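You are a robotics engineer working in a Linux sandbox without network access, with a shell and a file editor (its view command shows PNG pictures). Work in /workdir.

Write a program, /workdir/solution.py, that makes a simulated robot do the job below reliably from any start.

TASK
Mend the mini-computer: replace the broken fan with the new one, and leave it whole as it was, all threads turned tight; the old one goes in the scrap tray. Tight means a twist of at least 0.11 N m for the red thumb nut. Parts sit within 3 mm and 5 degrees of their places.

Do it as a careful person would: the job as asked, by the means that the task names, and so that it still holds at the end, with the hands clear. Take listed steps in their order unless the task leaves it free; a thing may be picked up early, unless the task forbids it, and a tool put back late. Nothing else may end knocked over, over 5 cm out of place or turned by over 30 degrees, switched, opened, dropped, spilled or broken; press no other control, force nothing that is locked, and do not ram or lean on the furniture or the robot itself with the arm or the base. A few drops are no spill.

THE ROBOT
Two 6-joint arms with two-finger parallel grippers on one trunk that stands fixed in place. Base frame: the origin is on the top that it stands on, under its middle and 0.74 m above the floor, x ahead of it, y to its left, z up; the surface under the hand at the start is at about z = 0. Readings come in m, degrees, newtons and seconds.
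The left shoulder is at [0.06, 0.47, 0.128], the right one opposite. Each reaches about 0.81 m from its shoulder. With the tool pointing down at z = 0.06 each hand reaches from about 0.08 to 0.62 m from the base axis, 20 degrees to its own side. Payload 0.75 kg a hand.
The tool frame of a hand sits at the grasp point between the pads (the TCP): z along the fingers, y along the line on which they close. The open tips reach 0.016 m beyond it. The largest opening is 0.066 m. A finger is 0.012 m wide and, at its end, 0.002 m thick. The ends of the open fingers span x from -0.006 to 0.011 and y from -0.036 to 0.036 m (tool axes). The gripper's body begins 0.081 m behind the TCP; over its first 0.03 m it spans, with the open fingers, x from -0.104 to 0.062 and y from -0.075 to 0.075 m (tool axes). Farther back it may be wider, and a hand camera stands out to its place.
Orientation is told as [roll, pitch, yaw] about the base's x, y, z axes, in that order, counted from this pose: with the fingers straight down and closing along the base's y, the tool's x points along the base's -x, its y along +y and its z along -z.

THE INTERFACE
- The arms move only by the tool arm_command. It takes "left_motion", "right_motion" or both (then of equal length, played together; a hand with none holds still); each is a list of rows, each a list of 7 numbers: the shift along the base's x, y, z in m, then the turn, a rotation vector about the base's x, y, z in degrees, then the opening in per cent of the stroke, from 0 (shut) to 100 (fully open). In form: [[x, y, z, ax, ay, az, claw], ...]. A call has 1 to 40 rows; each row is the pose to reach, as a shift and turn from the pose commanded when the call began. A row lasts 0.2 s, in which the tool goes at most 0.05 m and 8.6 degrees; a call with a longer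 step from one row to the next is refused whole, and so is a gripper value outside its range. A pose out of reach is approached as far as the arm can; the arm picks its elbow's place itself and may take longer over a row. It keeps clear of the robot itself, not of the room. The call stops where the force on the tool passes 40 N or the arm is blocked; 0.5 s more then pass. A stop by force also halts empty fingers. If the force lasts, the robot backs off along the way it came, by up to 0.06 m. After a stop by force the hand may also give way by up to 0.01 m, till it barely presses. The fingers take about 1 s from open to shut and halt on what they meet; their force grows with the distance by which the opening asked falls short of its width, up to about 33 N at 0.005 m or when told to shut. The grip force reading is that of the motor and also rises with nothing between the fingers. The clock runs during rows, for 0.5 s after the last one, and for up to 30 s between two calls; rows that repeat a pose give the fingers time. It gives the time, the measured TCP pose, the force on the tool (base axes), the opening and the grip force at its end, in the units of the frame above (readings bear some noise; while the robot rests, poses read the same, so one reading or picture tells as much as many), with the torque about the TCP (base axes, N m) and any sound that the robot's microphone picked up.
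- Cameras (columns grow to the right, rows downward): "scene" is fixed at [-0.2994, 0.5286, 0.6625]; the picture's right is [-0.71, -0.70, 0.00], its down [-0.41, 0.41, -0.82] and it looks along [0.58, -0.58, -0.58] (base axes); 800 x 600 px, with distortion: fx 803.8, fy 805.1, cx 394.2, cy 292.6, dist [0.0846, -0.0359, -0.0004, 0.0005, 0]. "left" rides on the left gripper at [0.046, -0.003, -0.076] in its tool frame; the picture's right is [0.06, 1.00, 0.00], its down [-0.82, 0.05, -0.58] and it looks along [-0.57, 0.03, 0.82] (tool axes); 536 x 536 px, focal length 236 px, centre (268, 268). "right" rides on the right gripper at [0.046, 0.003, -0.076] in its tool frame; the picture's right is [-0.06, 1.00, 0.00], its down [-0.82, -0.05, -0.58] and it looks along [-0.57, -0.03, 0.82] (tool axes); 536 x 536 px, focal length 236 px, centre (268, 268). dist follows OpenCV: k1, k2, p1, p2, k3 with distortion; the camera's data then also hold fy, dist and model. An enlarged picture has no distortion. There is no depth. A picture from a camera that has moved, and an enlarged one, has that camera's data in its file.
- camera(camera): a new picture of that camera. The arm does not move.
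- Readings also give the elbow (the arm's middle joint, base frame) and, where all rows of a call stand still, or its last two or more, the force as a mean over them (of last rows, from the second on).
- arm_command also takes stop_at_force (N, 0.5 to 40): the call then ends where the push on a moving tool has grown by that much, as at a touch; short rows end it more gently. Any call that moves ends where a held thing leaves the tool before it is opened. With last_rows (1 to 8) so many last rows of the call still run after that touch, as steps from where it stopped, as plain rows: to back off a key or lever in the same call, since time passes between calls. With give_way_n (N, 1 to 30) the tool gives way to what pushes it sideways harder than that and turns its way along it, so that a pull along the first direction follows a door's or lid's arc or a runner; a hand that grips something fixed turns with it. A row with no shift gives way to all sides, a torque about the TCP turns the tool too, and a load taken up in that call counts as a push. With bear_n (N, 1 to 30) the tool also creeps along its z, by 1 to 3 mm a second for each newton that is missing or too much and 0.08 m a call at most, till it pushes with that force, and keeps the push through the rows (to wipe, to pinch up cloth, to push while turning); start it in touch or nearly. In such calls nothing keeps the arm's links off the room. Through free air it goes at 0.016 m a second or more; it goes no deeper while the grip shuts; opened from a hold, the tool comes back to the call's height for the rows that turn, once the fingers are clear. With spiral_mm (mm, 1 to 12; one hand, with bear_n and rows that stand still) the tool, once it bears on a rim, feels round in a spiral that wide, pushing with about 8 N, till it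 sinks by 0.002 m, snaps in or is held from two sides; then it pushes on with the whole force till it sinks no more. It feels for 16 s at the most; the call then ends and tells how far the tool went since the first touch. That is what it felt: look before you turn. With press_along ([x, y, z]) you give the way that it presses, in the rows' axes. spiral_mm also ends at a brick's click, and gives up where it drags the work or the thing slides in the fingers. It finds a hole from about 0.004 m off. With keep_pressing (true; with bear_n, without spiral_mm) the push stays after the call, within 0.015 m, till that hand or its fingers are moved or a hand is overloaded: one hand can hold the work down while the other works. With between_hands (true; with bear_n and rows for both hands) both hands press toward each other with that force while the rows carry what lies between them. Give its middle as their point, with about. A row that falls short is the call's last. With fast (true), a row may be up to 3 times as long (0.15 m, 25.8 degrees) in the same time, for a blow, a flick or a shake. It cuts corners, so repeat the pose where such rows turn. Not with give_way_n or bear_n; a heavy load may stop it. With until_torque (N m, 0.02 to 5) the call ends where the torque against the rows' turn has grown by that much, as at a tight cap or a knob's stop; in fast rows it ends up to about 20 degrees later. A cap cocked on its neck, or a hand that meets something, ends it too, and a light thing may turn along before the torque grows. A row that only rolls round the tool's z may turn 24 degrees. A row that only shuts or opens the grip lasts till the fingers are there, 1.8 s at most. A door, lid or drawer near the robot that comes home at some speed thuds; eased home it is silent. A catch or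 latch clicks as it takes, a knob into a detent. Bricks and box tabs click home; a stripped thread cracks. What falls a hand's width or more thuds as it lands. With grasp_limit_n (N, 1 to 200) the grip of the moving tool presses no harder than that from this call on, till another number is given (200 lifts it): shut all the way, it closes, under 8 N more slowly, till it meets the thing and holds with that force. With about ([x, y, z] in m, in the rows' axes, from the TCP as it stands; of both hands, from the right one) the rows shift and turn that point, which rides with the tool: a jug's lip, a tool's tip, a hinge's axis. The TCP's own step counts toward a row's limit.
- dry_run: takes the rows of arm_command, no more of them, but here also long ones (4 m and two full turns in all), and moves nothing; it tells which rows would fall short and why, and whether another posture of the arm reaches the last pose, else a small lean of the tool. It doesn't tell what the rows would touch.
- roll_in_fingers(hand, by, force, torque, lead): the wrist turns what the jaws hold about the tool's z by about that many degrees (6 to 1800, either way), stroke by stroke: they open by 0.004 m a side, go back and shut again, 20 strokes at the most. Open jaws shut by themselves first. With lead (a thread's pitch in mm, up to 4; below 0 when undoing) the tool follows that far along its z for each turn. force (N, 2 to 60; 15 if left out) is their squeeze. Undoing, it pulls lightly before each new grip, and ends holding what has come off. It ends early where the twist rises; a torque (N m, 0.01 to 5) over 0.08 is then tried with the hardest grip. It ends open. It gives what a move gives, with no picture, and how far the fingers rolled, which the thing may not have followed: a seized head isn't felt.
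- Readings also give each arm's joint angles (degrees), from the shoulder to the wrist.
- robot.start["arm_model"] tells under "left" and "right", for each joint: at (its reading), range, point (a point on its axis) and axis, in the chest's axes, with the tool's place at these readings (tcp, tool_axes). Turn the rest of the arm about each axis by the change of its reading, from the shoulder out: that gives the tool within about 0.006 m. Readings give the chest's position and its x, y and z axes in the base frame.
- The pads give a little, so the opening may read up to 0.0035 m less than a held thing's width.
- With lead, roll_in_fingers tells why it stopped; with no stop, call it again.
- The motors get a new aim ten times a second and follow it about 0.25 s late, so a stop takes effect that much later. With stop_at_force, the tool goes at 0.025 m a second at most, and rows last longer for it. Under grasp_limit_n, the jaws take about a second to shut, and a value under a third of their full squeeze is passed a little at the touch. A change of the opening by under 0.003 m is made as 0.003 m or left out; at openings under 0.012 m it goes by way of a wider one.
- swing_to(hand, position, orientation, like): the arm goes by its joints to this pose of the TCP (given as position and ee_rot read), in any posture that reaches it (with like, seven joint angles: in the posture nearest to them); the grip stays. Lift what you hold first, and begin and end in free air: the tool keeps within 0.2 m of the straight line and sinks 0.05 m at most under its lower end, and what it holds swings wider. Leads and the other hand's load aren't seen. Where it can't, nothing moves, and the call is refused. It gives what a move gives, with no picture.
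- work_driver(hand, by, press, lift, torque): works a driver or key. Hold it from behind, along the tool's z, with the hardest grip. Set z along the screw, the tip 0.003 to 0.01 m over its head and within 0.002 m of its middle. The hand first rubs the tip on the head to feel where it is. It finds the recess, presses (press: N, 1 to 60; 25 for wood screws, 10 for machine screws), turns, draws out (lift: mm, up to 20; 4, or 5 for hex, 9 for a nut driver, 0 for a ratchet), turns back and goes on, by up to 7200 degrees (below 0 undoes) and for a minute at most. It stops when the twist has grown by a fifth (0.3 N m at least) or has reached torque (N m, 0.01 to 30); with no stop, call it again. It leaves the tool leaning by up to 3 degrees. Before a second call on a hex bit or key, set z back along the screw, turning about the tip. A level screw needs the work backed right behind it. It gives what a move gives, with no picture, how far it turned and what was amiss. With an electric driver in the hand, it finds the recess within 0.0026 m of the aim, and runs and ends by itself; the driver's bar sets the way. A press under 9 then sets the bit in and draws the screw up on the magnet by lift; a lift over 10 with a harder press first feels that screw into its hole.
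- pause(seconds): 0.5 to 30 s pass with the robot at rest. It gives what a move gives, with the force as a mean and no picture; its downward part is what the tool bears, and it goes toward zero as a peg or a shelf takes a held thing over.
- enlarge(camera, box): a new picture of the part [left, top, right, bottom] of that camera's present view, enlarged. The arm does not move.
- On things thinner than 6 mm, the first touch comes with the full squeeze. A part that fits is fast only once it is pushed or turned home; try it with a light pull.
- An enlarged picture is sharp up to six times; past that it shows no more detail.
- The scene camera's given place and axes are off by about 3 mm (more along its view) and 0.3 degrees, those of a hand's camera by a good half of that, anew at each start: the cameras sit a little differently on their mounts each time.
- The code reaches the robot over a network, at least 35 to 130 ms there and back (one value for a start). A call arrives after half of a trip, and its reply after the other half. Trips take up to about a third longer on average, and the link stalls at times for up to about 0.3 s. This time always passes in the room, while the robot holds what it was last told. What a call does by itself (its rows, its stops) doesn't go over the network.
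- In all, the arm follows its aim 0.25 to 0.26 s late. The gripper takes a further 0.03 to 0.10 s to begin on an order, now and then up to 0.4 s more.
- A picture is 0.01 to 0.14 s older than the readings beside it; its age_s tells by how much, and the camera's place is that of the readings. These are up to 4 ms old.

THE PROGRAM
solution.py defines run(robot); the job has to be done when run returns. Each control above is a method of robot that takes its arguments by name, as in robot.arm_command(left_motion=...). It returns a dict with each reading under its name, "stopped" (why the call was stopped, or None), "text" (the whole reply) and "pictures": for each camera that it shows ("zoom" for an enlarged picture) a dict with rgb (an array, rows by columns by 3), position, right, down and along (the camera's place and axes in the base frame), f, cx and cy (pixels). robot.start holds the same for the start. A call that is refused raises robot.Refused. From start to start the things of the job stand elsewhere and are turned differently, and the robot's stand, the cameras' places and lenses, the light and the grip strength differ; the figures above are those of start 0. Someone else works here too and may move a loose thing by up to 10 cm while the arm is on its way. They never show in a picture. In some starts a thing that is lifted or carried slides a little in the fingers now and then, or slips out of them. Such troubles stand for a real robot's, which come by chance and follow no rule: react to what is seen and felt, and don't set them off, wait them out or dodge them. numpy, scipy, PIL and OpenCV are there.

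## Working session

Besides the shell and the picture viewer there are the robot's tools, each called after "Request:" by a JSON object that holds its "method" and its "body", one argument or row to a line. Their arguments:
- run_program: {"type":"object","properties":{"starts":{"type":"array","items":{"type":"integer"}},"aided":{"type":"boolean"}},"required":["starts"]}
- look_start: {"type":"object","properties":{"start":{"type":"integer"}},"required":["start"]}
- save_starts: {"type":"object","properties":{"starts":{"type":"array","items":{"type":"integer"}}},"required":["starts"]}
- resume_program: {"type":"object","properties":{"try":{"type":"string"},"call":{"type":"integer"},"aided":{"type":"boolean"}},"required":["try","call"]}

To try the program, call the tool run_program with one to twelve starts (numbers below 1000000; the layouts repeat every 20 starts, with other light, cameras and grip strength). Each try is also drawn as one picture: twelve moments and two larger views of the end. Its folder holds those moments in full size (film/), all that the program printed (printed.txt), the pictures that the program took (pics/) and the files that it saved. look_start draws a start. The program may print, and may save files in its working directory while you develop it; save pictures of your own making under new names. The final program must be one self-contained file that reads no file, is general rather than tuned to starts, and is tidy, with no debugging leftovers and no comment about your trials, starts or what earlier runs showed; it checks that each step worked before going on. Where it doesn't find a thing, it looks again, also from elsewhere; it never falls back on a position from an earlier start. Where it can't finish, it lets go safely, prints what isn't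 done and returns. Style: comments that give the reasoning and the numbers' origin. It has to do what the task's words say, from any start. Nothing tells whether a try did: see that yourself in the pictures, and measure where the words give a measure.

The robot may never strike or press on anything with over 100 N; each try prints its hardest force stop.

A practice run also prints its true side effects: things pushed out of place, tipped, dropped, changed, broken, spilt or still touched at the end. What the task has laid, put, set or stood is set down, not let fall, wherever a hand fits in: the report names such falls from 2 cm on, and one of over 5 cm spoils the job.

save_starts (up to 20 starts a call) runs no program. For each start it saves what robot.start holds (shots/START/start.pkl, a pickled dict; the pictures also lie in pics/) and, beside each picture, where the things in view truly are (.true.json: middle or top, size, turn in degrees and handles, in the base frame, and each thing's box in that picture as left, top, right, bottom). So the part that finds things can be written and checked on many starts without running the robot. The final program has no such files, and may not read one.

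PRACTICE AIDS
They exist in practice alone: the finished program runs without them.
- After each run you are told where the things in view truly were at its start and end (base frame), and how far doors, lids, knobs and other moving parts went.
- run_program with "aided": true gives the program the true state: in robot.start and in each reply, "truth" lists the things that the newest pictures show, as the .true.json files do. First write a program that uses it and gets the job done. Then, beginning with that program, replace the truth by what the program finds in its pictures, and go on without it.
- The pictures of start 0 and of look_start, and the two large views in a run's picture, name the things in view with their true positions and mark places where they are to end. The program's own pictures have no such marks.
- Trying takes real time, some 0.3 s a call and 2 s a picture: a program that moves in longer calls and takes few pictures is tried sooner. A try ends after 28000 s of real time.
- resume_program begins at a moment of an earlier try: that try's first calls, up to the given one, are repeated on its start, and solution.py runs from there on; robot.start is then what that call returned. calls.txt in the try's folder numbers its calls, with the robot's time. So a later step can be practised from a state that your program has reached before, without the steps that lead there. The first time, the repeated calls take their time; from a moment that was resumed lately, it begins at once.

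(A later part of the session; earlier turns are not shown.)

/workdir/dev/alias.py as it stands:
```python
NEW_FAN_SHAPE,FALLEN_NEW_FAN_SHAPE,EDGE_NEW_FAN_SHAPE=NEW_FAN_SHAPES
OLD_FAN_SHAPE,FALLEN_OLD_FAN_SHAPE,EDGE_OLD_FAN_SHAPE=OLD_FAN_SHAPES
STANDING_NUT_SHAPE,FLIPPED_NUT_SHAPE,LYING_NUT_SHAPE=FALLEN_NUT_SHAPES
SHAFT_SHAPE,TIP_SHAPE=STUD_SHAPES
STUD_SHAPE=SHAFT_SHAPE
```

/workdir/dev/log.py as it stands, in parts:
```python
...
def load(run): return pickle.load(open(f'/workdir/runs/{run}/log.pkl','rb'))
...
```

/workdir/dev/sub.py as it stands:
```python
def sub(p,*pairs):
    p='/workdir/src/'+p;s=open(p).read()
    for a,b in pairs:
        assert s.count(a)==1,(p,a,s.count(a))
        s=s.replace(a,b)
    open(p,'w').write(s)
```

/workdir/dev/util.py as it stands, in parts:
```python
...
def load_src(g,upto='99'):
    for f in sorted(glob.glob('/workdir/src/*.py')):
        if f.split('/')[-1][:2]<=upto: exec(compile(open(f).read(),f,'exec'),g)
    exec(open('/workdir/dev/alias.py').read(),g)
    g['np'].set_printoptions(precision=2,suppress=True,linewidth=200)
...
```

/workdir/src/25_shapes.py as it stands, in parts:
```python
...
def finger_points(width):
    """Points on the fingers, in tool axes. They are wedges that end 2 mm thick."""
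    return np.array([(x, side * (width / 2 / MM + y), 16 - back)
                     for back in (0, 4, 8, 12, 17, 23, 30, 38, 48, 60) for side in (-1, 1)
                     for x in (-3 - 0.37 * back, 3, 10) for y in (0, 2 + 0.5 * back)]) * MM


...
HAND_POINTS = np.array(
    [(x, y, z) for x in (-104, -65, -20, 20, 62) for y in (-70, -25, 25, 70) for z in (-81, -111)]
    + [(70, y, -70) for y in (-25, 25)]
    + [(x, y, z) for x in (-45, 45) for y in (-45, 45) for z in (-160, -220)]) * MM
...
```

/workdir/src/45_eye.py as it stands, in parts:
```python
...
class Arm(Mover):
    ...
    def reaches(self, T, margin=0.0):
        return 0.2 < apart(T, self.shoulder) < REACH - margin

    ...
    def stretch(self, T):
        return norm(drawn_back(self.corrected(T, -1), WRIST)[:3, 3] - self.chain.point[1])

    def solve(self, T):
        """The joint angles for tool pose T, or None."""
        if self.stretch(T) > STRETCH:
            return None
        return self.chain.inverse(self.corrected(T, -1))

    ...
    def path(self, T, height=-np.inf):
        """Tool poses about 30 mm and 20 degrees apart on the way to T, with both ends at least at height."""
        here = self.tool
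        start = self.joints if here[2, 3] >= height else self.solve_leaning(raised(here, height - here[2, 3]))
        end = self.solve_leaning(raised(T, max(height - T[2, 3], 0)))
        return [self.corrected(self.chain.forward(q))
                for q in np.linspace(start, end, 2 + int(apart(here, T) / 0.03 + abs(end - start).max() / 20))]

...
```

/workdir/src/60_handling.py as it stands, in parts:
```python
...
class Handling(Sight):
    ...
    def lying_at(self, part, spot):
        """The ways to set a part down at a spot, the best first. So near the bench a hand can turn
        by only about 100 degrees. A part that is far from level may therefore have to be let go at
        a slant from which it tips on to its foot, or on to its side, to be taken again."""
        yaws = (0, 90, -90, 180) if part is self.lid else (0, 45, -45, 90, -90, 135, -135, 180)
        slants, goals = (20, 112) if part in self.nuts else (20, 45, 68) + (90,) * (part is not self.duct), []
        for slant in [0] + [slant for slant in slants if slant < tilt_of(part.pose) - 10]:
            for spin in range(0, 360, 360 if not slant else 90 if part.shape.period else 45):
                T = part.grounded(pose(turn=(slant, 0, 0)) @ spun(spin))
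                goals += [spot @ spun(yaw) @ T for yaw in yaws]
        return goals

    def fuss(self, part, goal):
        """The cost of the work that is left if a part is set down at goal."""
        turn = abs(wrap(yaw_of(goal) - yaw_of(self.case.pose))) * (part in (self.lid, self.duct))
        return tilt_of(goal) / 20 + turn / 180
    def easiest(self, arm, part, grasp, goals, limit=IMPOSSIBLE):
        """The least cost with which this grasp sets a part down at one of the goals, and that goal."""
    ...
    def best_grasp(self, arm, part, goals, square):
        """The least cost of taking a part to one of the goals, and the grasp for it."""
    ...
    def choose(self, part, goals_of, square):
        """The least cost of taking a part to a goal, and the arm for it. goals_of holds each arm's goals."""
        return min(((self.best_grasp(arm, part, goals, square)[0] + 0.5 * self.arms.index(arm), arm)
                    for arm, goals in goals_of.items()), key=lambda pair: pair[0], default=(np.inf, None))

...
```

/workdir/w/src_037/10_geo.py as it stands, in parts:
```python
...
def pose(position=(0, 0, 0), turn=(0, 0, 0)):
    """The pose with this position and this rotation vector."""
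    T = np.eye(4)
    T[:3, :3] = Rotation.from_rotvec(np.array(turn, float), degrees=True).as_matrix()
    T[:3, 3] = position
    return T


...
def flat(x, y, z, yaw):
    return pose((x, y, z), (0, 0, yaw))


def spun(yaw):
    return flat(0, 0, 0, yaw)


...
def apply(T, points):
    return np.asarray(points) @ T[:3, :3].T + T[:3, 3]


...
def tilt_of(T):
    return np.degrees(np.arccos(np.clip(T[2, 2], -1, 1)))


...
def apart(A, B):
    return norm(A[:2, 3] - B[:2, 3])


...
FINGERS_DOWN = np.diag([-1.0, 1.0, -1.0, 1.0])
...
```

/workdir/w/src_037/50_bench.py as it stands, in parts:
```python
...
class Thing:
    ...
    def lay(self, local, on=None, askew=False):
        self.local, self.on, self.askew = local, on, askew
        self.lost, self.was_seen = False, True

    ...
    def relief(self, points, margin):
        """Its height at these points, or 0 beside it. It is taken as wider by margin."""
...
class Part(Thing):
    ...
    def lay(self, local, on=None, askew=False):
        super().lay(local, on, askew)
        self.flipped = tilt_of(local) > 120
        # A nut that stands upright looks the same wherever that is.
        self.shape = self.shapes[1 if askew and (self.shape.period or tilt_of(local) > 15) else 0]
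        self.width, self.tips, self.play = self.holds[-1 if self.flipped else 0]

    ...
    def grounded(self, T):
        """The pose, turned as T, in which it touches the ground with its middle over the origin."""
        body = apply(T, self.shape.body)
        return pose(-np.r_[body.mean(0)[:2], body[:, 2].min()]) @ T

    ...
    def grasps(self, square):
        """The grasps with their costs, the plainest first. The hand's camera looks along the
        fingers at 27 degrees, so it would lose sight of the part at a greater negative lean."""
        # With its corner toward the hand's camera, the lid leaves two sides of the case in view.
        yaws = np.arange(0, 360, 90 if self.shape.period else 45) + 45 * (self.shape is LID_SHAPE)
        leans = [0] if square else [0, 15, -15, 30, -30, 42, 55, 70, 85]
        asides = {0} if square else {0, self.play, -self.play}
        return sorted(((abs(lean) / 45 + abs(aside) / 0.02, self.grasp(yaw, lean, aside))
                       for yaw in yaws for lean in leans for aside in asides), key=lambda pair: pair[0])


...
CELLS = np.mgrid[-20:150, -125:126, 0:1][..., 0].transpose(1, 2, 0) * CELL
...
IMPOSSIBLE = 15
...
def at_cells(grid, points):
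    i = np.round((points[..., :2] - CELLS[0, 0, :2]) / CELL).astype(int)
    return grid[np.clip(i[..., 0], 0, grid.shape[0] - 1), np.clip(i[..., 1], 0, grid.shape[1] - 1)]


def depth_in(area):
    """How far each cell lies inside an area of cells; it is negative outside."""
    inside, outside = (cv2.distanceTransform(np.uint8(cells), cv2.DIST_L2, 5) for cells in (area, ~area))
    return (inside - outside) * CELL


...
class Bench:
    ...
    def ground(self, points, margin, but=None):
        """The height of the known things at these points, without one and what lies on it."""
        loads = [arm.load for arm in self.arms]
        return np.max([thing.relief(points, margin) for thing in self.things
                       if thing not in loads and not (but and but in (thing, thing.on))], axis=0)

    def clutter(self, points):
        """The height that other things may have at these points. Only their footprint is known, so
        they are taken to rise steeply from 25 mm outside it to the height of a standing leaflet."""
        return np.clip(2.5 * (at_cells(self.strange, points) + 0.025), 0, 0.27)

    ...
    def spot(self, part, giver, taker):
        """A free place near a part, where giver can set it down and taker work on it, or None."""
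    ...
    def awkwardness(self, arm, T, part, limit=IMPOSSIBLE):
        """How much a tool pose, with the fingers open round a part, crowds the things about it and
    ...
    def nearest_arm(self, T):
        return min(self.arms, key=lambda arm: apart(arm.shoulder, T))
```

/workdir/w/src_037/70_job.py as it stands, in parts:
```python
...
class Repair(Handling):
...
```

```bash
cd /workdir; export OMP_NUM_THREADS=1 OPENBLAS_NUM_THREADS=1; cat > w/off379.py <<'E'
import sys,time;sys.path.insert(0,'dev')
from util import *
load_src(globals(),'70')
L=pickle.load(open('runs/038_start379/log.pkl','rb'))
init=[e for e in L if e['kind']=='init'][0]
st0=pickle.load(open('runs/014_start5/home.pkl','rb'))[0]
st=dict(init['start']);st['pictures']=st0['pictures']
class Fake:
    start=st;Refused=ValueError
j=Repair(Fake())
m=[e for e in L if e['kind']=='map'][-1]
sh=CELLS.shape[:2];n=sh[0]*sh[1]
j.bare=np.unpackbits(m['bare'])[:n].reshape(sh)>0
j.strange=depth_in(np.unpackbits(m['strange'])[:n].reshape(sh)>0)
for i,t in enumerate(j.things):
    T=m['poses'][t.name+str(i)]
    print(t.name,T[:3,3]*1e3,tilt_of(T))
    if t.on is None or t in j.nuts: t.lay(T,askew=tilt_of(T)>10)
j.arms.sort(key=lambda a:a.side)
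nut=[n for n in j.nuts if n.askew][0];a=j.arms[0]
print(a.shoulder[:3,3],apart(a.shoulder,nut.pose),apart(j.arms[1].shoulder,nut.pose),'strange',at_cells(j.strange,nut.pose[:3,3]))
R=[]
for c,g in nut.grasps(False):
    T=nut.pose@g
    fingers, hand = apply(T, finger_points(nut.opening)), apply(T, HAND_POINTS)
    R.append((c+j.awkwardness(a,T,nut,1000),c,tilt_of(T@FINGERS_DOWN),a.stretch(T),max((j.clutter(at)-at[:,2]).max() for at in (fingers,hand)),fingers[:,2].min(),hand[:,2].min(),a.solve(T) is not None))
R.sort(key=lambda r:(r[0],r[3]+r[2]/1000))
np.set_printoptions(precision=3,suppress=True,linewidth=200)
print(np.array(R[:30],float))
print(j.spot(nut,a,a))
im=np.zeros(sh+(3,),np.uint8);im[j.bare]=(90,90,90);im[j.strange>0]=(0,0,200);im[j.ground(CELLS,0)>0]=(0,200,0)
cv2.imwrite('w/o.png',cv2.resize(im[::-1,::-1],None,fx=4,fy=4,interpolation=0))
E
python3 w/off379.py
```

```text
case [434.64 244.06   0.  ] 0.0
scrap tray [305.95 -59.27   0.  ] 8.537736462515939e-07
lid [434.64 244.06  42.  ] 0.0
air duct [434.64 244.06  32.  ] 0.0
broken fan [434.64 244.06  24.  ] 0.0
new fan [158.37   5.85   0.  ] 0.0
thumb nut [320.42 358.84   0.  ] 8.537736462515939e-07
thumb nut [527.05 118.76  12.33] 91.89174685257532
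[0.06 0.47 0.  ] 0.5843236059670824 0.7515968351609954 strange -0.0429535
[[ 60.453   1.222  91.361   0.53    0.186  -0.036  -0.062   1.   ]
 [ 61.109   1.556  90.963   0.478   0.197  -0.036  -0.062   1.   ]
 [ 63.857   1.889  90.5     0.434   0.148  -0.035  -0.061   1.   ]
 [    inf   1.889  45.813   0.47    0.072  -0.003   0.022   1.   ]
 [    inf   1.556  49.542   0.509   0.111  -0.004   0.007   1.   ]
 [    inf   1.889   6.9     0.604   0.015   0.008   0.086   0.   ]
 [    inf   1.222  56.182   0.555   0.114  -0.005  -0.011   1.   ]
 [    inf   1.556  21.894   0.629   0.032   0.006   0.063   0.   ]
 [    inf   0.933  63.54    0.596   0.131  -0.005  -0.028   0.   ]
 [    inf   0.933  91.631   0.577   0.161  -0.036  -0.062   0.   ]
 [    inf   1.889 135.319   0.535   0.223  -0.062  -0.186   0.   ]
 [    inf   1.222  36.893   0.654   0.059   0.005   0.037   0.   ]
 [    inf   1.556 132.788   0.568   0.286  -0.065  -0.188   0.   ]
 [    inf   0.667  71.174   0.633   0.116  -0.008  -0.045   0.   ]
 [    inf   0.667  71.174   0.638   0.133  -0.02   -0.074   0.   ]
 [    inf   0.667  91.807   0.62    0.174  -0.037  -0.062   0.   ]
 [    inf   0.667  91.807   0.625   0.173  -0.037  -0.063   0.   ]
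 [    inf   0.933  49.893   0.674   0.092   0.004   0.013   0.   ]
 [    inf   1.222 126.959   0.602   0.265  -0.065  -0.177   0.   ]
 [    inf   0.667  61.892   0.689   0.096   0.004  -0.009   0.   ]
 [    inf   0.667  61.892   0.691   0.112   0.005  -0.038   0.   ]
 [    inf   0.933 120.013   0.633   0.237  -0.063  -0.16    0.   ]
 [    inf   0.333  81.376   0.677   0.141  -0.018  -0.065   0.   ]
 [    inf   0.333  81.376   0.681   0.137  -0.032  -0.097   0.   ]
 [    inf   0.333  91.914   0.67    0.199  -0.037  -0.062   0.   ]
 [    inf   0.333  91.914   0.675   0.187  -0.037  -0.062   0.   ]
 [    inf   0.667 112.583   0.66    0.236  -0.059  -0.148   0.   ]
 [    inf   0.667 112.583   0.663   0.195  -0.047  -0.134   0.   ]
 [    inf   1.889  45.148   0.733   0.119  -0.003   0.023   0.   ]
 [    inf   0.333  76.892   0.705   0.107   0.004  -0.035   0.   ]]
[[ 0.153 -0.988  0.     0.37 ]
 [ 0.988  0.153  0.     0.105]
 [ 0.     0.     1.     0.   ]
 [ 0.     0.     0.     1.   ]]
```

```bash
cd /workdir; export OMP_NUM_THREADS=1 OPENBLAS_NUM_THREADS=1; cp -r src w/src_038; cat > /tmp/e.py <<'E'
from sub import sub
sub('50_bench.py',("""        leans = [0] if square else [0, 15, -15, 30, -30, 42, 55, 70, 85]
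""","""        leans = [0] if square else [0, 15, -15, 30, -30, 42, 55, 70, 85, 105]
"""))
sub('60_handling.py',("""                goals += [spot @ spun(yaw) @ T for yaw in yaws]
        return goals
""","""                goals += [spot @ spun(yaw) @ T for yaw in yaws]
        if part.askew and not any(arm.reaches(part.pose, 0.03) for arm in self.arms):
            # At the edge of its reach a hand can only lean outward, so the part may first come nearer as it lies.
            goals += [spot @ spun(yaw) @ part.grounded(part.pose) for yaw in yaws]
        return goals
"""))
E
cd dev; PYTHONPATH=. python3 /tmp/e.py; cd ..; cat >> w/off379.py <<'E'
print('----')
def plan():
    sp=j.spot(nut,a,a);goals=j.lying_at(nut,sp);t=time.time();c,g=j.best_grasp(a,nut,goals,False)
    if g is None: return c,
    T=nut.pose@g;goal=j.easiest(a,nut,g,goals)[1]
    return round(c,2),'tilt',round(tilt_of(T@FINGERS_DOWN)),'goal tilt',round(tilt_of(goal)),round(tilt_of(goal@g@FINGERS_DOWN)),goal[:3,3],round(time.time()-t,1)
print(plan())
T0=nut.pose.copy()
for d in (-0.06,-0.02,0,0.03,0.06):
  for yaw in range(0,360,45):
    out=(T0-a.shoulder)[:3,3]*[1,1,0];out/=norm(out)
    T=T0.copy();T[:3,:3]=spun(yaw)[:3,:3]@T0[:3,:3];T[:3,3]+=d*out;nut.lay(T,askew=True)
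    print(d,yaw,round(float(T[:3,2]@out),2),plan())
E
python3 w/off379.py | sed -n '/----/,$p'
```

```text
----
(np.float64(7.73), 'tilt', 13, 'goal tilt', 92, 13, array([0.372, 0.098, 0.009]), 0.2)
-0.06 0 0.43 (15,)
-0.06 45 -0.34 (15,)
-0.06 90 -0.9 (15,)
-0.06 135 -0.94 (15,)
-0.06 180 -0.43 (np.float64(11.2), 'tilt', 37, 'goal tilt', 20, 35, array([0.368, 0.105, 0.003]), 0.3)
-0.06 225 0.34 (np.float64(4.69), 'tilt', 37, 'goal tilt', 20, 35, array([0.368, 0.105, 0.003]), 0.2)
-0.06 270 0.9 (15,)
-0.06 315 0.94 (15,)
-0.02 0 0.43 (np.float64(7.98), 'tilt', 13, 'goal tilt', 92, 13, array([0.372, 0.098, 0.009]), 0.2)
-0.02 45 -0.34 (np.float64(7.26), 'tilt', 7, 'goal tilt', 92, 7, array([0.372, 0.098, 0.009]), 0.3)
-0.02 90 -0.9 (np.float64(6.83), 'tilt', 7, 'goal tilt', 92, 7, array([0.372, 0.098, 0.009]), 0.3)
-0.02 135 -0.94 (np.float64(7.67), 'tilt', 7, 'goal tilt', 92, 7, array([0.372, 0.098, 0.009]), 0.3)
-0.02 180 -0.43 (np.float64(3.69), 'tilt', 37, 'goal tilt', 20, 35, array([0.368, 0.105, 0.003]), 0.3)
-0.02 225 0.34 (np.float64(7.7), 'tilt', 7, 'goal tilt', 92, 7, array([0.372, 0.098, 0.009]), 0.2)
-0.02 270 0.9 (np.float64(7.56), 'tilt', 13, 'goal tilt', 92, 13, array([0.372, 0.098, 0.009]), 0.2)
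-0.02 315 0.94 (np.float64(7.37), 'tilt', 13, 'goal tilt', 92, 13, array([0.372, 0.098, 0.009]), 0.2)
0 0 0.43 (np.float64(7.73), 'tilt', 13, 'goal tilt', 92, 13, array([0.372, 0.098, 0.009]), 0.2)
0 45 -0.34 (np.float64(6.22), 'tilt', 37, 'goal tilt', 20, 35, array([0.368, 0.105, 0.003]), 0.2)
0 90 -0.9 (np.float64(7.22), 'tilt', 7, 'goal tilt', 92, 7, array([0.372, 0.098, 0.009]), 0.3)
0 135 -0.94 (np.float64(6.65), 'tilt', 22, 'goal tilt', 92, 22, array([0.376, 0.102, 0.009]), 0.3)
0 180 -0.43 (np.float64(3.61), 'tilt', 50, 'goal tilt', 20, 22, array([0.371, 0.103, 0.003]), 0.5)
0 225 0.34 (np.float64(8.1), 'tilt', 13, 'goal tilt', 92, 13, array([0.372, 0.098, 0.009]), 0.2)
0 270 0.9 (np.float64(8.02), 'tilt', 13, 'goal tilt', 92, 13, array([0.372, 0.098, 0.009]), 0.2)
0 315 0.94 (np.float64(7.57), 'tilt', 13, 'goal tilt', 92, 13, array([0.372, 0.098, 0.009]), 0.2)
0.03 0 0.43 (15,)
0.03 45 -0.34 (np.float64(8.05), 'tilt', 37, 'goal tilt', 20, 35, array([0.368, 0.105, 0.003]), 0.2)
0.03 90 -0.9 (np.float64(7.8), 'tilt', 22, 'goal tilt', 92, 22, array([0.376, 0.102, 0.009]), 0.3)
0.03 135 -0.94 (np.float64(8.04), 'tilt', 22, 'goal tilt', 92, 22, array([0.376, 0.102, 0.009]), 0.3)
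0.03 180 -0.43 (np.float64(5.47), 'tilt', 50, 'goal tilt', 20, 22, array([0.371, 0.103, 0.003]), 0.3)
0.03 225 0.34 (15,)
0.03 270 0.9 (np.float64(9.36), 'tilt', 13, 'goal tilt', 92, 13, array([0.372, 0.098, 0.009]), 0.2)
0.03 315 0.94 (np.float64(9.3), 'tilt', 13, 'goal tilt', 92, 13, array([0.372, 0.098, 0.009]), 0.2)
0.06 0 0.43 (15,)
0.06 45 -0.34 (15,)
0.06 90 -0.9 (np.float64(9.32), 'tilt', 22, 'goal tilt', 92, 22, array([0.376, 0.102, 0.009]), 0.3)
0.06 135 -0.94 (np.float64(9.21), 'tilt', 22, 'goal tilt', 92, 22, array([0.376, 0.102, 0.009]), 0.2)
0.06 180 -0.43 (np.float64(8.8), 'tilt', 50, 'goal tilt', 20, 22, array([0.371, 0.103, 0.003]), 0.2)
0.06 225 0.34 (15,)
0.06 270 0.9 (15,)
0.06 315 0.94 (15,)
```

```bash
cd /workdir; export OMP_NUM_THREADS=1 OPENBLAS_NUM_THREADS=1; cat > /tmp/e.py <<'E'
from sub import sub
sub('60_handling.py',("""        if part.askew and not any(arm.reaches(part.pose, 0.03) for arm in self.arms):
            # At the edge of its reach a hand can only lean outward, so the part may first come nearer as it lies.
            goals += [spot @ spun(yaw) @ part.grounded(part.pose) for yaw in yaws]
""","""        if tilt_of(part.pose) > 60:
            # Where a hand has no room or reach to lean, the part is first moved as it lies, its top toward the arm.
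            inward = (self.nearest_arm(spot).shoulder - spot)[:3, 3]
            as_it_lies = [spot @ spun(yaw) @ part.grounded(part.pose) for yaw in range(0, 360, 45)]
            goals += sorted(as_it_lies, key=lambda T: -T[:3, 2] @ inward)[:4]
"""))
E
cd dev; PYTHONPATH=. python3 /tmp/e.py; cd ..; cat dev/util.py; cat dev/exp_drop.py; sed -i '/^print(.----.)/,$d' w/off379.py; cat >> w/off379.py <<'E'
print('----')
rng=np.random.default_rng(1)
def plan(part):
    goals_of={}
    for arm in j.arms:
        sp=j.spot(part,arm,arm)
        if sp is not None: goals_of[arm]=j.lying_at(part,sp)
    c,arm=j.choose(part,goals_of,False)
    if c>=15: return None
    g=j.best_grasp(arm,part,goals_of[arm],False)[1]
    return c,j.easiest(arm,part,g,goals_of[arm])[1],tilt_of(part.pose@g@FINGERS_DOWN)
j.bare|=(nut.relief(CELLS,0.025)>0)
for k in range(70):
    while True:
        p=j.case.pose[:3,3]+np.r_[rng.uniform(-.16,.16,2),0]
        if j.ground(p,0.011,nut)==0 and at_cells(j.strange,p)<0: break
    T=flat(*p,rng.uniform(0,360))@nut.grounded(pose(turn=(90,0,0))@spun(rng.uniform(0,360)));nut.lay(T,askew=True)
    q=apply(inv(j.case.pose),p);s='%d reach %.3f rel %4.0f %4.0f '%(k,apart(a.shoulder,T),q[0]*1e3,q[1]*1e3)
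    for i in range(3):
        r=plan(nut)
        if r is None: s+=' IMPOSSIBLE';break
        s+=' | %.1f hand %.0f -> %.0f'%(r[0],r[2],tilt_of(r[1]))
        if tilt_of(r[1])<30: break
        nut.lay(r[1],askew=True)
    print(s,flush=True)
E
python3 w/off379.py | sed -n '/----/,$p'
```

```text
import glob,pickle,json,sys
def load_src(g,upto='99'):
    for f in sorted(glob.glob('/workdir/src/*.py')):
        if f.split('/')[-1][:2]<=upto: exec(compile(open(f).read(),f,'exec'),g)
    exec(open('/workdir/dev/alias.py').read(),g)
    g['np'].set_printoptions(precision=2,suppress=True,linewidth=200)
def draw(g,view,items,scale=1):
    cv2,np=g['cv2'],g['np']
    im=view.data['rgb'][:,:,::-1].copy();im=(255*(im/255)**0.8).astype(np.uint8)
    im[view.hidden>0]=(im[view.hidden>0]*0.7+[60,0,0]).astype(np.uint8)
    im=cv2.resize(im,None,fx=scale,fy=scale,interpolation=cv2.INTER_CUBIC)
    for (E,T),col in zip(items,[(0,255,0),(255,0,255),(0,255,255),(255,255,0)]*5):
        for a in view.crossing(E,T)[1]:
            if abs(a).max()<3000: cv2.circle(im,(int((a[0]+.5)*scale*16-8),int((a[1]+.5)*scale*16-8)),12,col,-1,cv2.LINE_AA,4)
    return im
def sheet(g,ims,cols,sz=None,path='/workdir/w/o.png'):
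    cv2,np=g['cv2'],g['np']
    if sz: ims=[cv2.resize(i,(sz,int(sz*i.shape[0]/i.shape[1])),interpolation=cv2.INTER_AREA) for i in ims]
    H=max(i.shape[0] for i in ims);W=max(i.shape[1] for i in ims)
    ims=[np.pad(i,((0,H-i.shape[0]),(0,W-i.shape[1]),(0,0))) for i in ims]
    while len(ims)%cols: ims.append(ims[0]*0)
    cv2.imwrite(path,np.vstack([np.hstack(ims[i:i+cols]) for i in range(0,len(ims),cols)]))
def plots(grid,cols,w=260,h=230,path='/workdir/w/o.png',line=False):
    """grid: list of (title,[(x,y),...])"""
    import cv2,numpy as np
    ims=[];C=[(0,0,220),(0,160,0),(220,0,0),(0,160,220),(200,0,200),(160,160,0),(0,0,0),(120,120,120),(0,90,140)]
    for t,S in grid:
        im=np.full((h,w,3),255,np.uint8);S=[(np.array(x,float),np.array(y,float)) for x,y in S]
        X=np.concatenate([x for x,y in S]);Y=np.concatenate([y for x,y in S]);x0,x1,y0,y1=X.min(),X.max()+1e-9,Y.min(),Y.max()+1e-9
        f=lambda x,y:(int(8+(x-x0)/(x1-x0)*(w-16)),int(h-16-(y-y0)/(y1-y0)*(h-34)))
        cv2.line(im,f(x0,0),f(x1,0),(200,200,200));cv2.line(im,f(0,y0),f(0,y1),(200,200,200))
        for i,(x,y) in enumerate(S):
            for k,(a,b) in enumerate(zip(x,y)):
                cv2.circle(im,f(a,b),2,C[i%9],-1)
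                if line and k: cv2.line(im,f(x[k-1],y[k-1]),f(a,b),C[i%9])
        cv2.putText(im,f'{t} y {y0:.2f}..{y1:.2f}',(3,12),0,.42,(0,0,0));cv2.putText(im,f'x {x0:.2f}..{x1:.2f}',(3,h-3),0,.42,(0,0,0));cv2.rectangle(im,(0,0),(w,h),(0,0,0));ims.append(im)
    while len(ims)%cols: ims.append(ims[0]*0)
    cv2.imwrite(path,np.vstack([np.hstack(ims[i:i+cols]) for i in range(0,len(ims),cols)]))
def readpose(g,r,h):
    T=g['pose'](r[h+'_position']);T[:3,:3]=g['Rotation'].from_euler('xyz',r[h+'_ee_rot'],degrees=True).as_matrix();return T@g['FINGERS_DOWN']
def rectify(g,v,T,z,half,res,c=(0,0)):
    cv2,np=g['cv2'],g['np'];a=np.arange(-half,half+1e-6,res);X,Y=np.meshgrid(a+c[0],-a+c[1])
    uv=v.project(g['apply'](T,np.stack([X,Y,0*X+z],-1)*1e-3)).astype(np.float32)
    return cv2.remap(v.data['rgb'][:,:,::-1].copy(),uv,None,cv2.INTER_CUBIC)
# ---- injected drops (development only)
import zlib
def tr(reply,name): return [(np.round(np.array(t['centre'])*1e3).astype(int).tolist(),t['yaw'],t['tilt']) for t in reply.get('truth') or [] if 'centre' in t and name in t['name']]
_drive2=Mover.drive;_lift=Handling.lift;DROP=dict(left=None,count=0,seen={})
def lift2(self,arm,part):
    rng=DROP['rng'];key=(id(part),bool(part.on));DROP['left']=None
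    if key not in DROP['seen'] and not part.askew:
        DROP['seen'][key]=1
        if rng.random()<CHANCE[part.name.split()[-1]] and DROP['count']<MAXDROPS: DROP['left']=int(rng.choice([1,2,2,3,3,4]))
    return _lift(self,arm,part)
Handling.lift=lift2
def drive3(self,q,*a,**k):
    if self.load and DROP['left'] is not None:
        if DROP['left']==0:
            DROP['left']=None;DROP['count']+=1;share=DROP['rng'].uniform(.1,1);q0=self.joints
            _drive2(self,q0+share*(q-q0),*a,**k);part=self.load;T=self.tool@self.grip
            # the fingers open while the arm goes on a little
            self.opening=min(part.width+.008,STROKE);Mover.send(self,[self.command]*2);self.opening=0
            self.link.call('pause',seconds=.5)
            msg='DROP %s at %s n%d'%(part.name,np.round(T[:3,3]*1e3),_state['n']);print(msg);LOG.append(dict(kind='note',where='drop',text=msg))
            self.go(raised(self.tool,.02));self.send([self.command]*5)
        else: DROP['left']-=1
    return _drive2(self,q,*a,**k)
Mover.drive=drive3
_note=Sight.note
def note2(self,part,T):
    _note(self,part,T);msg='NOTED %s c%s tilt %.0f on %s askew %s | true %s n%d'%(part.name,np.round(apply(T,[0,0,part.shape.top/2])*1e3),tilt_of(T),part.on and part.on.name,part.askew,tr(self.link.reading,part.name.split()[-1] if 'fan' not in part.name else part.name),_state['n']);print(msg);LOG.append(dict(kind='note',where='note',text=msg))
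Sight.note=note2
CHANCE=dict(nut=.3,lid=.35,duct=.35,fan=.8);MAXDROPS=4
def _run(robot):
    DROP['rng']=np.random.default_rng(zlib.crc32(robot.start['pictures']['scene']['rgb'].tobytes()))
    repair,mishaps,shaken=Repair(robot),0,False
    for _ in range(80):
        steps=repair.open_steps()
        if not steps or mishaps>14+DROP['count'] or time.time()-_T0>4200: break
        name,step=('clearing up',repair.recover) if shaken else steps[0]
        try: step();shaken=False
        except (Mishap,robot.Refused) as mishap:
            print(f"While {name}: {mishap}. n{_state['n']}");mishaps,shaken=mishaps+1,True
    for arm in repair.arms: repair.withdraw(arm)
    left=[name for name,_ in repair.open_steps()]
    print("Not done: "+", ".join(left)+"." if left else "The fan is replaced.")
----
0 reach 0.381 rel  143   18  | 7.6 hand 19 -> 90 | 7.4 hand 19 -> 90 | 7.4 hand 19 -> 90
1 reach 0.548 rel  -13 -108  | 9.2 hand 11 -> 90 | 6.5 hand 11 -> 90 | 6.5 hand 11 -> 90
2 reach 0.342 rel   83   68  IMPOSSIBLE
3 reach 0.358 rel  -49  111  | 6.7 hand 7 -> 90 | 6.4 hand 7 -> 90 | 6.4 hand 7 -> 90
4 reach 0.546 rel  -57  -90  IMPOSSIBLE
5 reach 0.279 rel  132  130  | 3.6 hand 48 -> 20
6 reach 0.442 rel   94  -26  | 7.0 hand 38 -> 20
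7 reach 0.317 rel  -13  147  | 12.1 hand 23 -> 90 | 9.0 hand 41 -> 20
8 reach 0.440 rel  118  -27  | 3.6 hand 35 -> 20
9 reach 0.447 rel  100  -44  | 13.9 hand 27 -> 90 | 8.1 hand 19 -> 90 | 7.7 hand 19 -> 90
10 reach 0.453 rel -147   77  | 3.8 hand 35 -> 20
11 reach 0.495 rel -167   47  | 6.5 hand 12 -> 90 | 6.5 hand 12 -> 90 | 6.5 hand 12 -> 90
12 reach 0.559 rel  -53 -117  | 9.3 hand 16 -> 90 | 6.4 hand 7 -> 90 | 6.4 hand 7 -> 90
13 reach 0.472 rel  162  -74  | 6.7 hand 8 -> 90 | 6.5 hand 8 -> 90 | 6.5 hand 8 -> 90
14 reach 0.559 rel -146  -52  | 7.4 hand 17 -> 90 | 6.7 hand 17 -> 90 | 6.7 hand 17 -> 90
15 reach 0.497 rel  138  -85  | 6.5 hand 20 -> 90 | 6.4 hand 5 -> 90 | 6.4 hand 5 -> 90
16 reach 0.563 rel  -78  -99  | 11.2 hand 41 -> 20
17 reach 0.582 rel  -90 -119  | 10.8 hand 22 -> 90 | 9.3 hand 22 -> 90 | 9.3 hand 22 -> 90
18 reach 0.546 rel  -92  -76  | 7.1 hand 15 -> 90 | 6.4 hand 5 -> 90 | 6.4 hand 5 -> 90
19 reach 0.308 rel   23  131  | 4.6 hand 36 -> 20
20 reach 0.554 rel  -35 -106  IMPOSSIBLE
21 reach 0.610 rel  -57 -169  IMPOSSIBLE
22 reach 0.336 rel   71   89  | 6.4 hand 5 -> 90 | 6.4 hand 5 -> 90 | 6.4 hand 5 -> 90
23 reach 0.426 rel  112  -11  | 7.0 hand 6 -> 90 | 6.4 hand 6 -> 90 | 6.4 hand 6 -> 90
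24 reach 0.404 rel -113  109  | 10.1 hand 22 -> 90 | 9.9 hand 22 -> 90 | 9.9 hand 22 -> 90
25 reach 0.549 rel  110 -136  | 8.4 hand 6 -> 90 | 6.4 hand 6 -> 90 | 6.4 hand 6 -> 90
26 reach 0.423 rel  137  -10  | 6.4 hand 5 -> 90 | 6.4 hand 5 -> 90 | 6.4 hand 5 -> 90
27 reach 0.326 rel  -24  133  | 6.7 hand 6 -> 90 | 6.4 hand 6 -> 90 | 6.4 hand 6 -> 90
28 reach 0.394 rel   90   12  | 12.3 hand 36 -> 20
29 reach 0.507 rel -110  -25  | 5.0 hand 36 -> 20
30 reach 0.323 rel  100   82  | 6.7 hand 8 -> 90 | 6.5 hand 8 -> 90 | 6.4 hand 8 -> 90
31 reach 0.373 rel  -49   93  | 10.6 hand 19 -> 90 | 6.6 hand 13 -> 90 | 6.6 hand 13 -> 90
32 reach 0.353 rel  145   58  | 8.7 hand 21 -> 90 | 8.7 hand 21 -> 90 | 8.7 hand 21 -> 90
33 reach 0.345 rel  134   55  IMPOSSIBLE
34 reach 0.538 rel  -32  -89  IMPOSSIBLE
35 reach 0.313 rel  -26  153  | 6.8 hand 14 -> 90 | 6.6 hand 14 -> 90 | 6.6 hand 14 -> 90
36 reach 0.509 rel   -6  -81  | 15.0 hand 18 -> 90 | 6.5 hand 12 -> 90 | 6.5 hand 12 -> 90
37 reach 0.357 rel  -86  143  | 3.9 hand 35 -> 20
38 reach 0.528 rel   50 -105  | 8.9 hand 5 -> 90 | 6.4 hand 5 -> 90 | 6.4 hand 5 -> 90
39 reach 0.330 rel  -40  147  | 6.6 hand 10 -> 90 | 6.5 hand 10 -> 90 | 6.5 hand 10 -> 90
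40 reach 0.412 rel -106  104  | 6.4 hand 7 -> 90 | 6.4 hand 7 -> 90 | 6.4 hand 7 -> 90
41 reach 0.509 rel   47  -87  IMPOSSIBLE
42 reach 0.550 rel  -65 -102  IMPOSSIBLE
43 reach 0.415 rel   89    1  | 3.6 hand 35 -> 20
44 reach 0.403 rel -122  132  | 8.2 hand 39 -> 20
45 reach 0.271 rel  126  130  | 12.0 hand 15 -> 90 | 6.4 hand 6 -> 90 | 6.4 hand 6 -> 90
46 reach 0.299 rel   51  123  | 6.6 hand 6 -> 90 | 6.4 hand 6 -> 90 | 6.4 hand 6 -> 90
47 reach 0.396 rel -125  128  | 6.1 hand 37 -> 20
48 reach 0.368 rel  142   38  | 8.1 hand 17 -> 90 | 6.7 hand 17 -> 90 | 6.7 hand 17 -> 90
49 reach 0.446 rel  117  -37  | 6.6 hand 10 -> 90 | 6.5 hand 10 -> 90 | 6.5 hand 10 -> 90
50 reach 0.363 rel  -63  114  | 7.4 hand 18 -> 90 | 6.5 hand 10 -> 90 | 6.5 hand 10 -> 90
51 reach 0.420 rel  -86   64  IMPOSSIBLE
52 reach 0.557 rel -142  -56  | 10.9 hand 24 -> 90 | 9.8 hand 22 -> 90 | 9.4 hand 41 -> 20
53 reach 0.367 rel  -53  103  | 11.3 hand 38 -> 20
54 reach 0.384 rel  -41   86  | 14.0 hand 6 -> 90 | 6.4 hand 6 -> 90 | 6.4 hand 6 -> 90
55 reach 0.495 rel -160   35  | 9.1 hand 41 -> 20
56 reach 0.263 rel  127  151  | 9.3 hand 37 -> 20
57 reach 0.366 rel  -54  111  | 6.5 hand 5 -> 90 | 6.4 hand 5 -> 90 | 6.4 hand 5 -> 90
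58 reach 0.499 rel -136    5  | 3.7 hand 35 -> 20
59 reach 0.436 rel -141  102  | 6.6 hand 13 -> 90 | 6.6 hand 13 -> 90 | 6.6 hand 13 -> 90
60 reach 0.264 rel   74  163  | 7.2 hand 15 -> 90 | 6.6 hand 15 -> 90 | 6.6 hand 15 -> 90
61 reach 0.456 rel -167   83  | 6.9 hand 14 -> 90 | 6.6 hand 14 -> 90 | 6.6 hand 14 -> 90
62 reach 0.425 rel  148  -24  | 3.6 hand 48 -> 20
63 reach 0.405 rel -127  121  | 7.3 hand 19 -> 90 | 7.1 hand 19 -> 90 | 7.1 hand 19 -> 90
64 reach 0.606 rel -124 -128  | 11.9 hand 24 -> 90 | 10.7 hand 24 -> 90 | 10.7 hand 24 -> 90
65 reach 0.359 rel  136   54  | 6.6 hand 15 -> 90 | 6.6 hand 15 -> 90 | 6.6 hand 15 -> 90
66 reach 0.433 rel -163  116  | 3.7 hand 35 -> 20
67 reach 0.502 rel -146   21  | 6.7 hand 17 -> 90 | 6.7 hand 17 -> 90 | 6.7 hand 17 -> 90
68 reach 0.428 rel -154  116  | 7.4 hand 18 -> 90 | 7.2 hand 18 -> 90 | 7.2 hand 18 -> 90
69 reach 0.555 rel  -59 -108  | 11.3 hand 19 -> 90 | 7.6 hand 19 -> 90 | 7.6 hand 19 -> 90
```

```bash
cd /workdir; export OMP_NUM_THREADS=1 OPENBLAS_NUM_THREADS=1; sed '/^print(.----.)/,$d' w/off379.py > w/off379b.py; cat >> w/off379b.py <<'E'
print('----');T0=nut.pose.copy();print(T0)
j.strange[:]=-1;j.bare[:]=True
for t in j.things:
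    if t is not nut and not t.on: t.lay(pose((2,0,0)))
for reach in (.25,.3,.35,.4,.45,.5,.55):
    s='%.2f: '%reach
    for rel in range(0,360,30):
        az=-40;p=a.shoulder[:3,3]+reach*np.array([np.cos(np.radians(az)),np.sin(np.radians(az)),0])
        G=nut.grounded(T0);d=np.degrees(np.arctan2(G[1,2],G[0,2]))
        nut.lay(flat(*p,az+rel-d)@G,askew=True)
        goals=[g for g in j.lying_at(nut,j.spot(nut,a,a)) if tilt_of(g)<30]
        s+=' %4.1f'%j.best_grasp(a,nut,goals,False)[0]
    print(s)
E
python3 w/off379b.py | sed -n '/----/,$p'; grep -n "LYING\|FALLEN_NUT" -A3 src/25_shapes.py | head -60; grep -n "def locate_askew" -A45 src/20_vision.py
```

```text
----
[[-0.466  0.026  0.884  0.527]
 [ 0.885  0.021  0.466  0.119]
 [-0.006  0.999 -0.033  0.012]
 [ 0.     0.     0.     1.   ]]
0.25:  15.0 15.0  3.7  3.7  3.7 15.0 15.0 14.8  3.6  3.7  3.7 15.0
0.30:  15.0 15.0  3.7  3.6  3.6  7.4 15.0  6.6  3.6  3.6  3.7 15.0
0.35:  15.0 11.8  3.6  3.6  3.6  3.8 15.0  3.7  3.6  3.6  3.6 11.8
0.40:  15.0  3.7  3.6  3.6  3.6  3.7 15.0  3.6  3.6  3.6  3.6  3.7
0.45:  15.0  3.8  3.6  3.6  3.6  3.8 13.3  3.7  3.6  3.6  3.6  3.8
0.50:  15.0 11.8  3.8  3.6  3.6  4.2 11.6  4.1  3.6  3.6  3.8 11.8
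0.55:  15.0 15.0 14.4  3.5  3.5  4.2 11.5  4.0  3.5  3.6 15.0 15.0
168:FALLEN_NUT_SHAPES = fallen_nut_shapes()
169-# Seen from above, the foot of a wall of the case looks like its rim, up to 18 mm farther in.
170-CASE_SHAPE = Shape(
171-    rectangle(67, 42, LIGHTER - BLUER / 4),
334:def locate_askew(view, shape, point, radius):
335-    """The best fit of a shape that lies anyhow within radius of point. Its round core is sought
336-    first, which tells its place and slant; only then is its yaw tried."""
337-    coarse, step = view.simplified(shape, pose(point)), 2 * MM
338-    doubt = [0.01] * 3 + [10 if shape.period else 2] * 2 + [10]
339-    yaws = [0] if shape.rests else range(0, shape.period, 10)
340-    cores = [refine(coarse, shape.core, T, reach, doubt) for reach in (step, 2 * step) for _, T
341-             in sweep(coarse, shape.core, fallen_poses(view, shape, point), radius, step, 8)[:20]]
342-    starts, fits = [], [Fit(pose(point), 0.0, 0.0, np.eye(6))]
343-    for core in sorted(cores, key=Fit.worth, reverse=True):
344-        T = core.pose
345-        if len(starts) < 8 and all(apart(T, S) > 5 * MM or T[:3, 2] @ S[:3, 2] < 0.97 for S in starts):
346-            starts.append(T)
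347-            if not shape.rests:
348-                middle = apply(T, view.crossing(shape.core, T)[0].mean(0))
349-                sight = view.pose[:3, 3] - middle
350-                starts.append(pose(middle, 180 * sight / norm(sight)) @ pose(-middle) @ T)
351-    for T in starts:
352-        for yaw in yaws:
353-            rough = refine(coarse, shape.outline, T @ spun(yaw), max(shape.radius / 14, MM), doubt)
354-            fits.append(fit_shape(view, shape, rough.pose, 0.6 * MM, doubt))
355-    fits = sorted(fits, key=Fit.worth)[-3:]
356-    return max(fits + [locate(view, shape, fit.pose, np.array(doubt) * 0.3) for fit in fits], key=Fit.worth)
357-
358-
359-def support(views, shape, T):
360-    """How well a shape at about T fits each of the views, the best first, where 1 stands for a sure
361-    fit; and its pose by those in which it fits well."""
362-    doubt = np.array([6 * MM] * 3 + [5 if shape.period else 1.5] * 2 + [5])
363-    fits = [locate(view, shape, T, doubt) for view in views]
364-    scores = np.array([fit.match / shape.sure * (fit.shown > 0.55 and fit.pose[:3, 2] @ T[:3, 2] > 0.93)
365-                       for fit in fits])
366-    T = fits[scores.argmax()].pose.copy()
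367-    T[:3, 3] = np.mean([fit.pose[:3, 3] for fit, score in zip(fits, scores) if score >= 0.85 * scores.max()], 0)
368-    return np.sort(scores)[::-1], T
```

```bash
cd /workdir; export OMP_NUM_THREADS=1 OPENBLAS_NUM_THREADS=1; cat > /tmp/e.py <<'E'
from sub import sub
sub('60_handling.py',("""            # Where a hand has no room or reach to lean, the part is first moved as it lies, its top toward the arm.
            inward = (self.nearest_arm(spot).shoulder - spot)[:3, 3]
            as_it_lies = [spot @ spun(yaw) @ part.grounded(part.pose) for yaw in range(0, 360, 45)]
            goals += sorted(as_it_lies, key=lambda T: -T[:3, 2] @ inward)[:4]
""","""            # A hand that can't lean where the part is moves it as it lies, turned across the arm's line,
            # for that is the way in which a hand leans best.
            line = (spot - self.nearest_arm(spot).shoulder)[:3, 3]
            as_it_lies = [spot @ spun(yaw) @ part.grounded(part.pose) for yaw in range(0, 360, 15)]
            goals += sorted(as_it_lies, key=lambda T: abs(T[:3, 2] @ line))[:6]
"""))
E
cd dev; PYTHONPATH=. python3 /tmp/e.py; cd ..; sed -i 's/nut.grounded(pose(turn=(90,0,0))@spun(rng.uniform(0,360)))/nut.grounded(T0)/; s/^rng=np.random/T0=nut.pose.copy();rng=np.random/' w/off379.py; python3 w/off379.py | sed -n '/----/,$p'; sed -n 140,168p src/25_shapes.py; grep -n "def fallen_poses" -A22 src/20_vision.py
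```

```text
----
0 reach 0.387 rel  143   18  | 3.6 hand 50 -> 20
1 reach 0.377 rel  100   40  | 14.1 hand 7 -> 92 | 6.7 hand 7 -> 92 | 3.6 hand 50 -> 20
2 reach 0.536 rel -147  -39  | 7.4 hand 13 -> 92 | 3.7 hand 37 -> 20
3 reach 0.554 rel  -48 -101  | 7.6 hand 7 -> 92 | 6.7 hand 7 -> 92 | 3.7 hand 37 -> 20
4 reach 0.370 rel  -49  111  | 6.6 hand 7 -> 92 | 6.7 hand 7 -> 92 | 3.6 hand 50 -> 20
5 reach 0.339 rel   68   87  | 10.8 hand 22 -> 92 | 3.6 hand 50 -> 20
6 reach 0.371 rel  151   28  | 6.9 hand 7 -> 92 | 3.6 hand 50 -> 20
7 reach 0.449 rel -118   54  | 6.8 hand 7 -> 92 | 3.7 hand 37 -> 20
8 reach 0.513 rel -121  -24  | 4.3 hand 37 -> 20
9 reach 0.494 rel   49  -82  IMPOSSIBLE
10 reach 0.318 rel  -13  147  | 3.6 hand 50 -> 20
11 reach 0.289 rel   23  145  IMPOSSIBLE
12 reach 0.456 rel  100  -44  | 3.6 hand 50 -> 20
13 reach 0.573 rel  -83 -111  | 7.4 hand 7 -> 92 | 3.7 hand 37 -> 20
14 reach 0.494 rel  132  -95  IMPOSSIBLE
15 reach 0.276 rel   22  163  | 6.9 hand 7 -> 92 | 3.7 hand 37 -> 20
16 reach 0.571 rel  -53 -117  | 9.3 hand 7 -> 92 | 3.7 hand 37 -> 20
17 reach 0.432 rel  103  -29  | 4.8 hand 37 -> 20
18 reach 0.344 rel  -23  110  | 6.9 hand 7 -> 92 | 3.6 hand 50 -> 20
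19 reach 0.275 rel   32  159  | 6.9 hand 7 -> 92 | 3.7 hand 37 -> 20
20 reach 0.489 rel  138  -85  | 7.1 hand 7 -> 92 | 6.7 hand 7 -> 92 | 3.6 hand 50 -> 20
21 reach 0.329 rel   72   94  | 3.7 hand 37 -> 20
22 reach 0.597 rel -122 -126  IMPOSSIBLE
23 reach 0.384 rel  -56  100  | 7.4 hand 7 -> 92 | 6.7 hand 7 -> 92 | 3.6 hand 50 -> 20
24 reach 0.552 rel  -92  -76  | 14.2 hand 22 -> 92 | 6.7 hand 7 -> 92 | 3.7 hand 37 -> 20
25 reach 0.376 rel  -99  145  | 3.6 hand 50 -> 20
26 reach 0.315 rel   23  131  | 6.6 hand 7 -> 92 | 3.6 hand 50 -> 20
27 reach 0.369 rel  113   40  | 6.7 hand 7 -> 92 | 3.6 hand 50 -> 20
28 reach 0.551 rel  -35 -106  | 9.8 hand 13 -> 92 | 6.7 hand 7 -> 92 | 3.6 hand 50 -> 20
29 reach 0.290 rel  142  120  | 3.6 hand 50 -> 20
30 reach 0.475 rel -147   56  | 6.6 hand 7 -> 92 | 3.7 hand 37 -> 20
31 reach 0.374 rel  -57  111  | 3.6 hand 50 -> 20
32 reach 0.415 rel  112  -11  | 6.8 hand 7 -> 92 | 3.6 hand 50 -> 20
33 reach 0.489 rel -130   23  | 6.6 hand 7 -> 92 | 6.7 hand 7 -> 92 | 3.7 hand 37 -> 20
34 reach 0.538 rel  110 -136  | 9.1 hand 7 -> 92 | 6.7 hand 7 -> 92 | 3.6 hand 50 -> 20
35 reach 0.523 rel -134  -21  | 3.7 hand 37 -> 20
36 reach 0.446 rel -130   73  | 3.7 hand 37 -> 20
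37 reach 0.543 rel  -51 -100  IMPOSSIBLE
38 reach 0.507 rel -110  -25  | 7.1 hand 7 -> 92 | 3.7 hand 37 -> 20
39 reach 0.590 rel -102 -128  | 8.5 hand 13 -> 92 | 6.7 hand 7 -> 92 | 3.7 hand 37 -> 20
40 reach 0.385 rel  -49   93  | 14.1 hand 7 -> 92 | 6.7 hand 7 -> 92 | 3.6 hand 50 -> 20
41 reach 0.557 rel  106 -142  | 8.9 hand 7 -> 92 | 3.6 hand 50 -> 20
42 reach 0.314 rel  -26  153  | 6.8 hand 7 -> 92 | 3.6 hand 50 -> 20
43 reach 0.472 rel  -95    4  | 14.3 hand 7 -> 92 | 6.7 hand 7 -> 92 | 3.7 hand 37 -> 20
44 reach 0.362 rel  -86  143  | 6.7 hand 7 -> 92 | 3.6 hand 50 -> 20
45 reach 0.320 rel   99   92  | 6.7 hand 7 -> 92 | 6.2 hand 37 -> 20
46 reach 0.514 rel   56  -90  | 9.2 hand 13 -> 92 | 6.7 hand 7 -> 92 | 3.6 hand 50 -> 20
47 reach 0.598 rel -137 -106  | 4.1 hand 37 -> 20
48 reach 0.404 rel -106  104  | 3.6 hand 50 -> 20
49 reach 0.364 rel   87   50  | 11.2 hand 13 -> 92 | 6.7 hand 7 -> 92 | 6.7 hand 7 -> 92
50 reach 0.556 rel  -65 -102  | 8.9 hand 37 -> 20
51 reach 0.510 rel   23  -85  IMPOSSIBLE
52 reach 0.391 rel -122  132  | 3.8 hand 37 -> 20
53 reach 0.515 rel -105  -39  | 8.4 hand 13 -> 92 | 6.7 hand 7 -> 92 | 3.7 hand 37 -> 20
54 reach 0.349 rel  -14  110  | 7.0 hand 7 -> 92 | 3.6 hand 50 -> 20
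55 reach 0.458 rel -161   94  | 6.6 hand 7 -> 92 | 6.7 hand 7 -> 92 | 3.6 hand 50 -> 20
56 reach 0.354 rel   -3   99  | 3.6 hand 50 -> 20
57 reach 0.522 rel  166 -122  | 7.0 hand 7 -> 92 | 3.6 hand 50 -> 20
58 reach 0.438 rel  117  -37  | 7.4 hand 13 -> 92 | 6.7 hand 7 -> 92 | 6.7 hand 7 -> 92
59 reach 0.419 rel -144  132  | 3.6 hand 50 -> 20
60 reach 0.319 rel   12  133  | 6.6 hand 7 -> 92 | 5.9 hand 37 -> 20
61 reach 0.285 rel   57  139  | 6.2 hand 37 -> 20
62 reach 0.560 rel -142  -56  | 3.5 hand 50 -> 20
63 reach 0.555 rel -100  -75  | 14.2 hand 22 -> 92 | 3.7 hand 37 -> 20
64 reach 0.429 rel -156  131  | 6.6 hand 7 -> 92 | 6.7 hand 7 -> 92 | 3.6 hand 50 -> 20
65 reach 0.251 rel   80  167  | 3.7 hand 50 -> 20
66 reach 0.251 rel  127  151  | 6.8 hand 7 -> 92 | 3.7 hand 50 -> 20
67 reach 0.477 rel -124   33  | 3.6 hand 50 -> 20
68 reach 0.347 rel  111   69  | 6.9 hand 7 -> 92 | 3.6 hand 50 -> 20
69 reach 0.257 rel  115  153  | 10.2 hand 13 -> 92 | 3.7 hand 50 -> 20


def fallen_nut_shapes():
    """A nut that stands upright, upside down, and that lies on its side. Its knurled, chamfered body
    sits on a collar. Seen along the axis, its wall mirrors the ground and isn't red."""
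    outlines, holes = [], []
    for angle in range(5, 180, 10):
        body, in_body = silhouette([(8, 3), (9.3, 4.3), (9.3, 12.7), (8, 14)], angle)
        collar, in_collar = silhouette([(6.2, 0), (6.2, 4)], angle)
        outline = body[~in_collar(body.point)] + collar[~in_body(collar.point)]
        if abs(angle - 90) > 70:
            outline = circle(9.15, 13.1 if angle < 90 else 4, -WARMER, n=44)
        outlines.append(outline)
        holes.append(circle(2.75, 14 * (angle < 90), LIGHTER - WARMER / 3,
                            n=int(24 * np.cos(np.radians(angle)) ** 2)))
    return [Shape(Aspects(outlines, True), Aspects(holes, True), 0, 9, 14, 0.7, rests=rests, red=True)
            for rests in ([np.eye(4)], [UPSIDE_DOWN], on_side(20))]


STUDS = [(58, 58), (-58, -58)]
# A nut rises by this much, in turns of 0.8 mm, before it is off its thread.
THREAD, PITCH = 5 * MM, 0.8 * MM
# As the light falls, either a stud's shaft is bright, or its flat tip glints and the shaft hardly shows.
STUD_SHAFT = circle(2.5, 7.2, -LIGHTER, drop=7.2, n=24)
STUD_SHAPES = [Shape(STUD_SHAFT, None, 0, 2.5, 8, 0.8),
               Shape(STUD_SHAFT + circle(1.65, 8, -LIGHTER, n=16), None, 0, 2.5, 8, 0.58)]
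NUT_SHAPE = Shape(circle(8.75, 13.1, -REDDER, n=44) + circle(2.78, 14, WARMER, n=24), circle(8.2, 14, ANY, n=16),
                  0, 9, 14, 0.6)
FALLEN_NUT_SHAPES = fallen_nut_shapes()
319:def fallen_poses(view, shape, point):
320-    """The poses, apart from its yaw, in which a shape may be seen at point, or a little nearer or
321-    farther. Without rests, a flat thing may lean anyhow, but is only told while a face shows well."""
322-    sight = view.pose[:3, 3] - point
323-    if shape.rests:
324-        turns = [rest @ pose((0, 0, -shape.top / 2)) for rest in shape.rests]
325-    else:
326-        facing = pose(turn=np.cross(UP, sight) * np.degrees(np.arccos(sight[2] / norm(sight))) / norm(sight[:2]))
327-        faces = [pose((0, 0, -shape.top))] + [UPSIDE_DOWN] * isinstance(shape.core, Aspects)
328-        # A circle looks the same at opposite slants, so half of the ways round are enough.
329-        turns = [facing @ spun(way) @ pose(turn=(slant, 0, 0)) @ face for face in faces
330-                 for slant, n in ((0, 1), (35, 4), (52, 6), (64, 8)) for way in np.arange(n) * 180 / n]
331-    return [pose(point + nearer * sight) @ turn for nearer in (0, -0.13, 0.13) for turn in turns]
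332-
333-
334-def locate_askew(view, shape, point, radius):
335-    """The best fit of a shape that lies anyhow within radius of point. Its round core is sought
336-    first, which tells its place and slant; only then is its yaw tried."""
337-    coarse, step = view.simplified(shape, pose(point)), 2 * MM
338-    doubt = [0.01] * 3 + [10 if shape.period else 2] * 2 + [10]
339-    yaws = [0] if shape.rests else range(0, shape.period, 10)
340-    cores = [refine(coarse, shape.core, T, reach, doubt) for reach in (step, 2 * step) for _, T
341-             in sweep(coarse, shape.core, fallen_poses(view, shape, point), radius, step, 8)[:20]]
```

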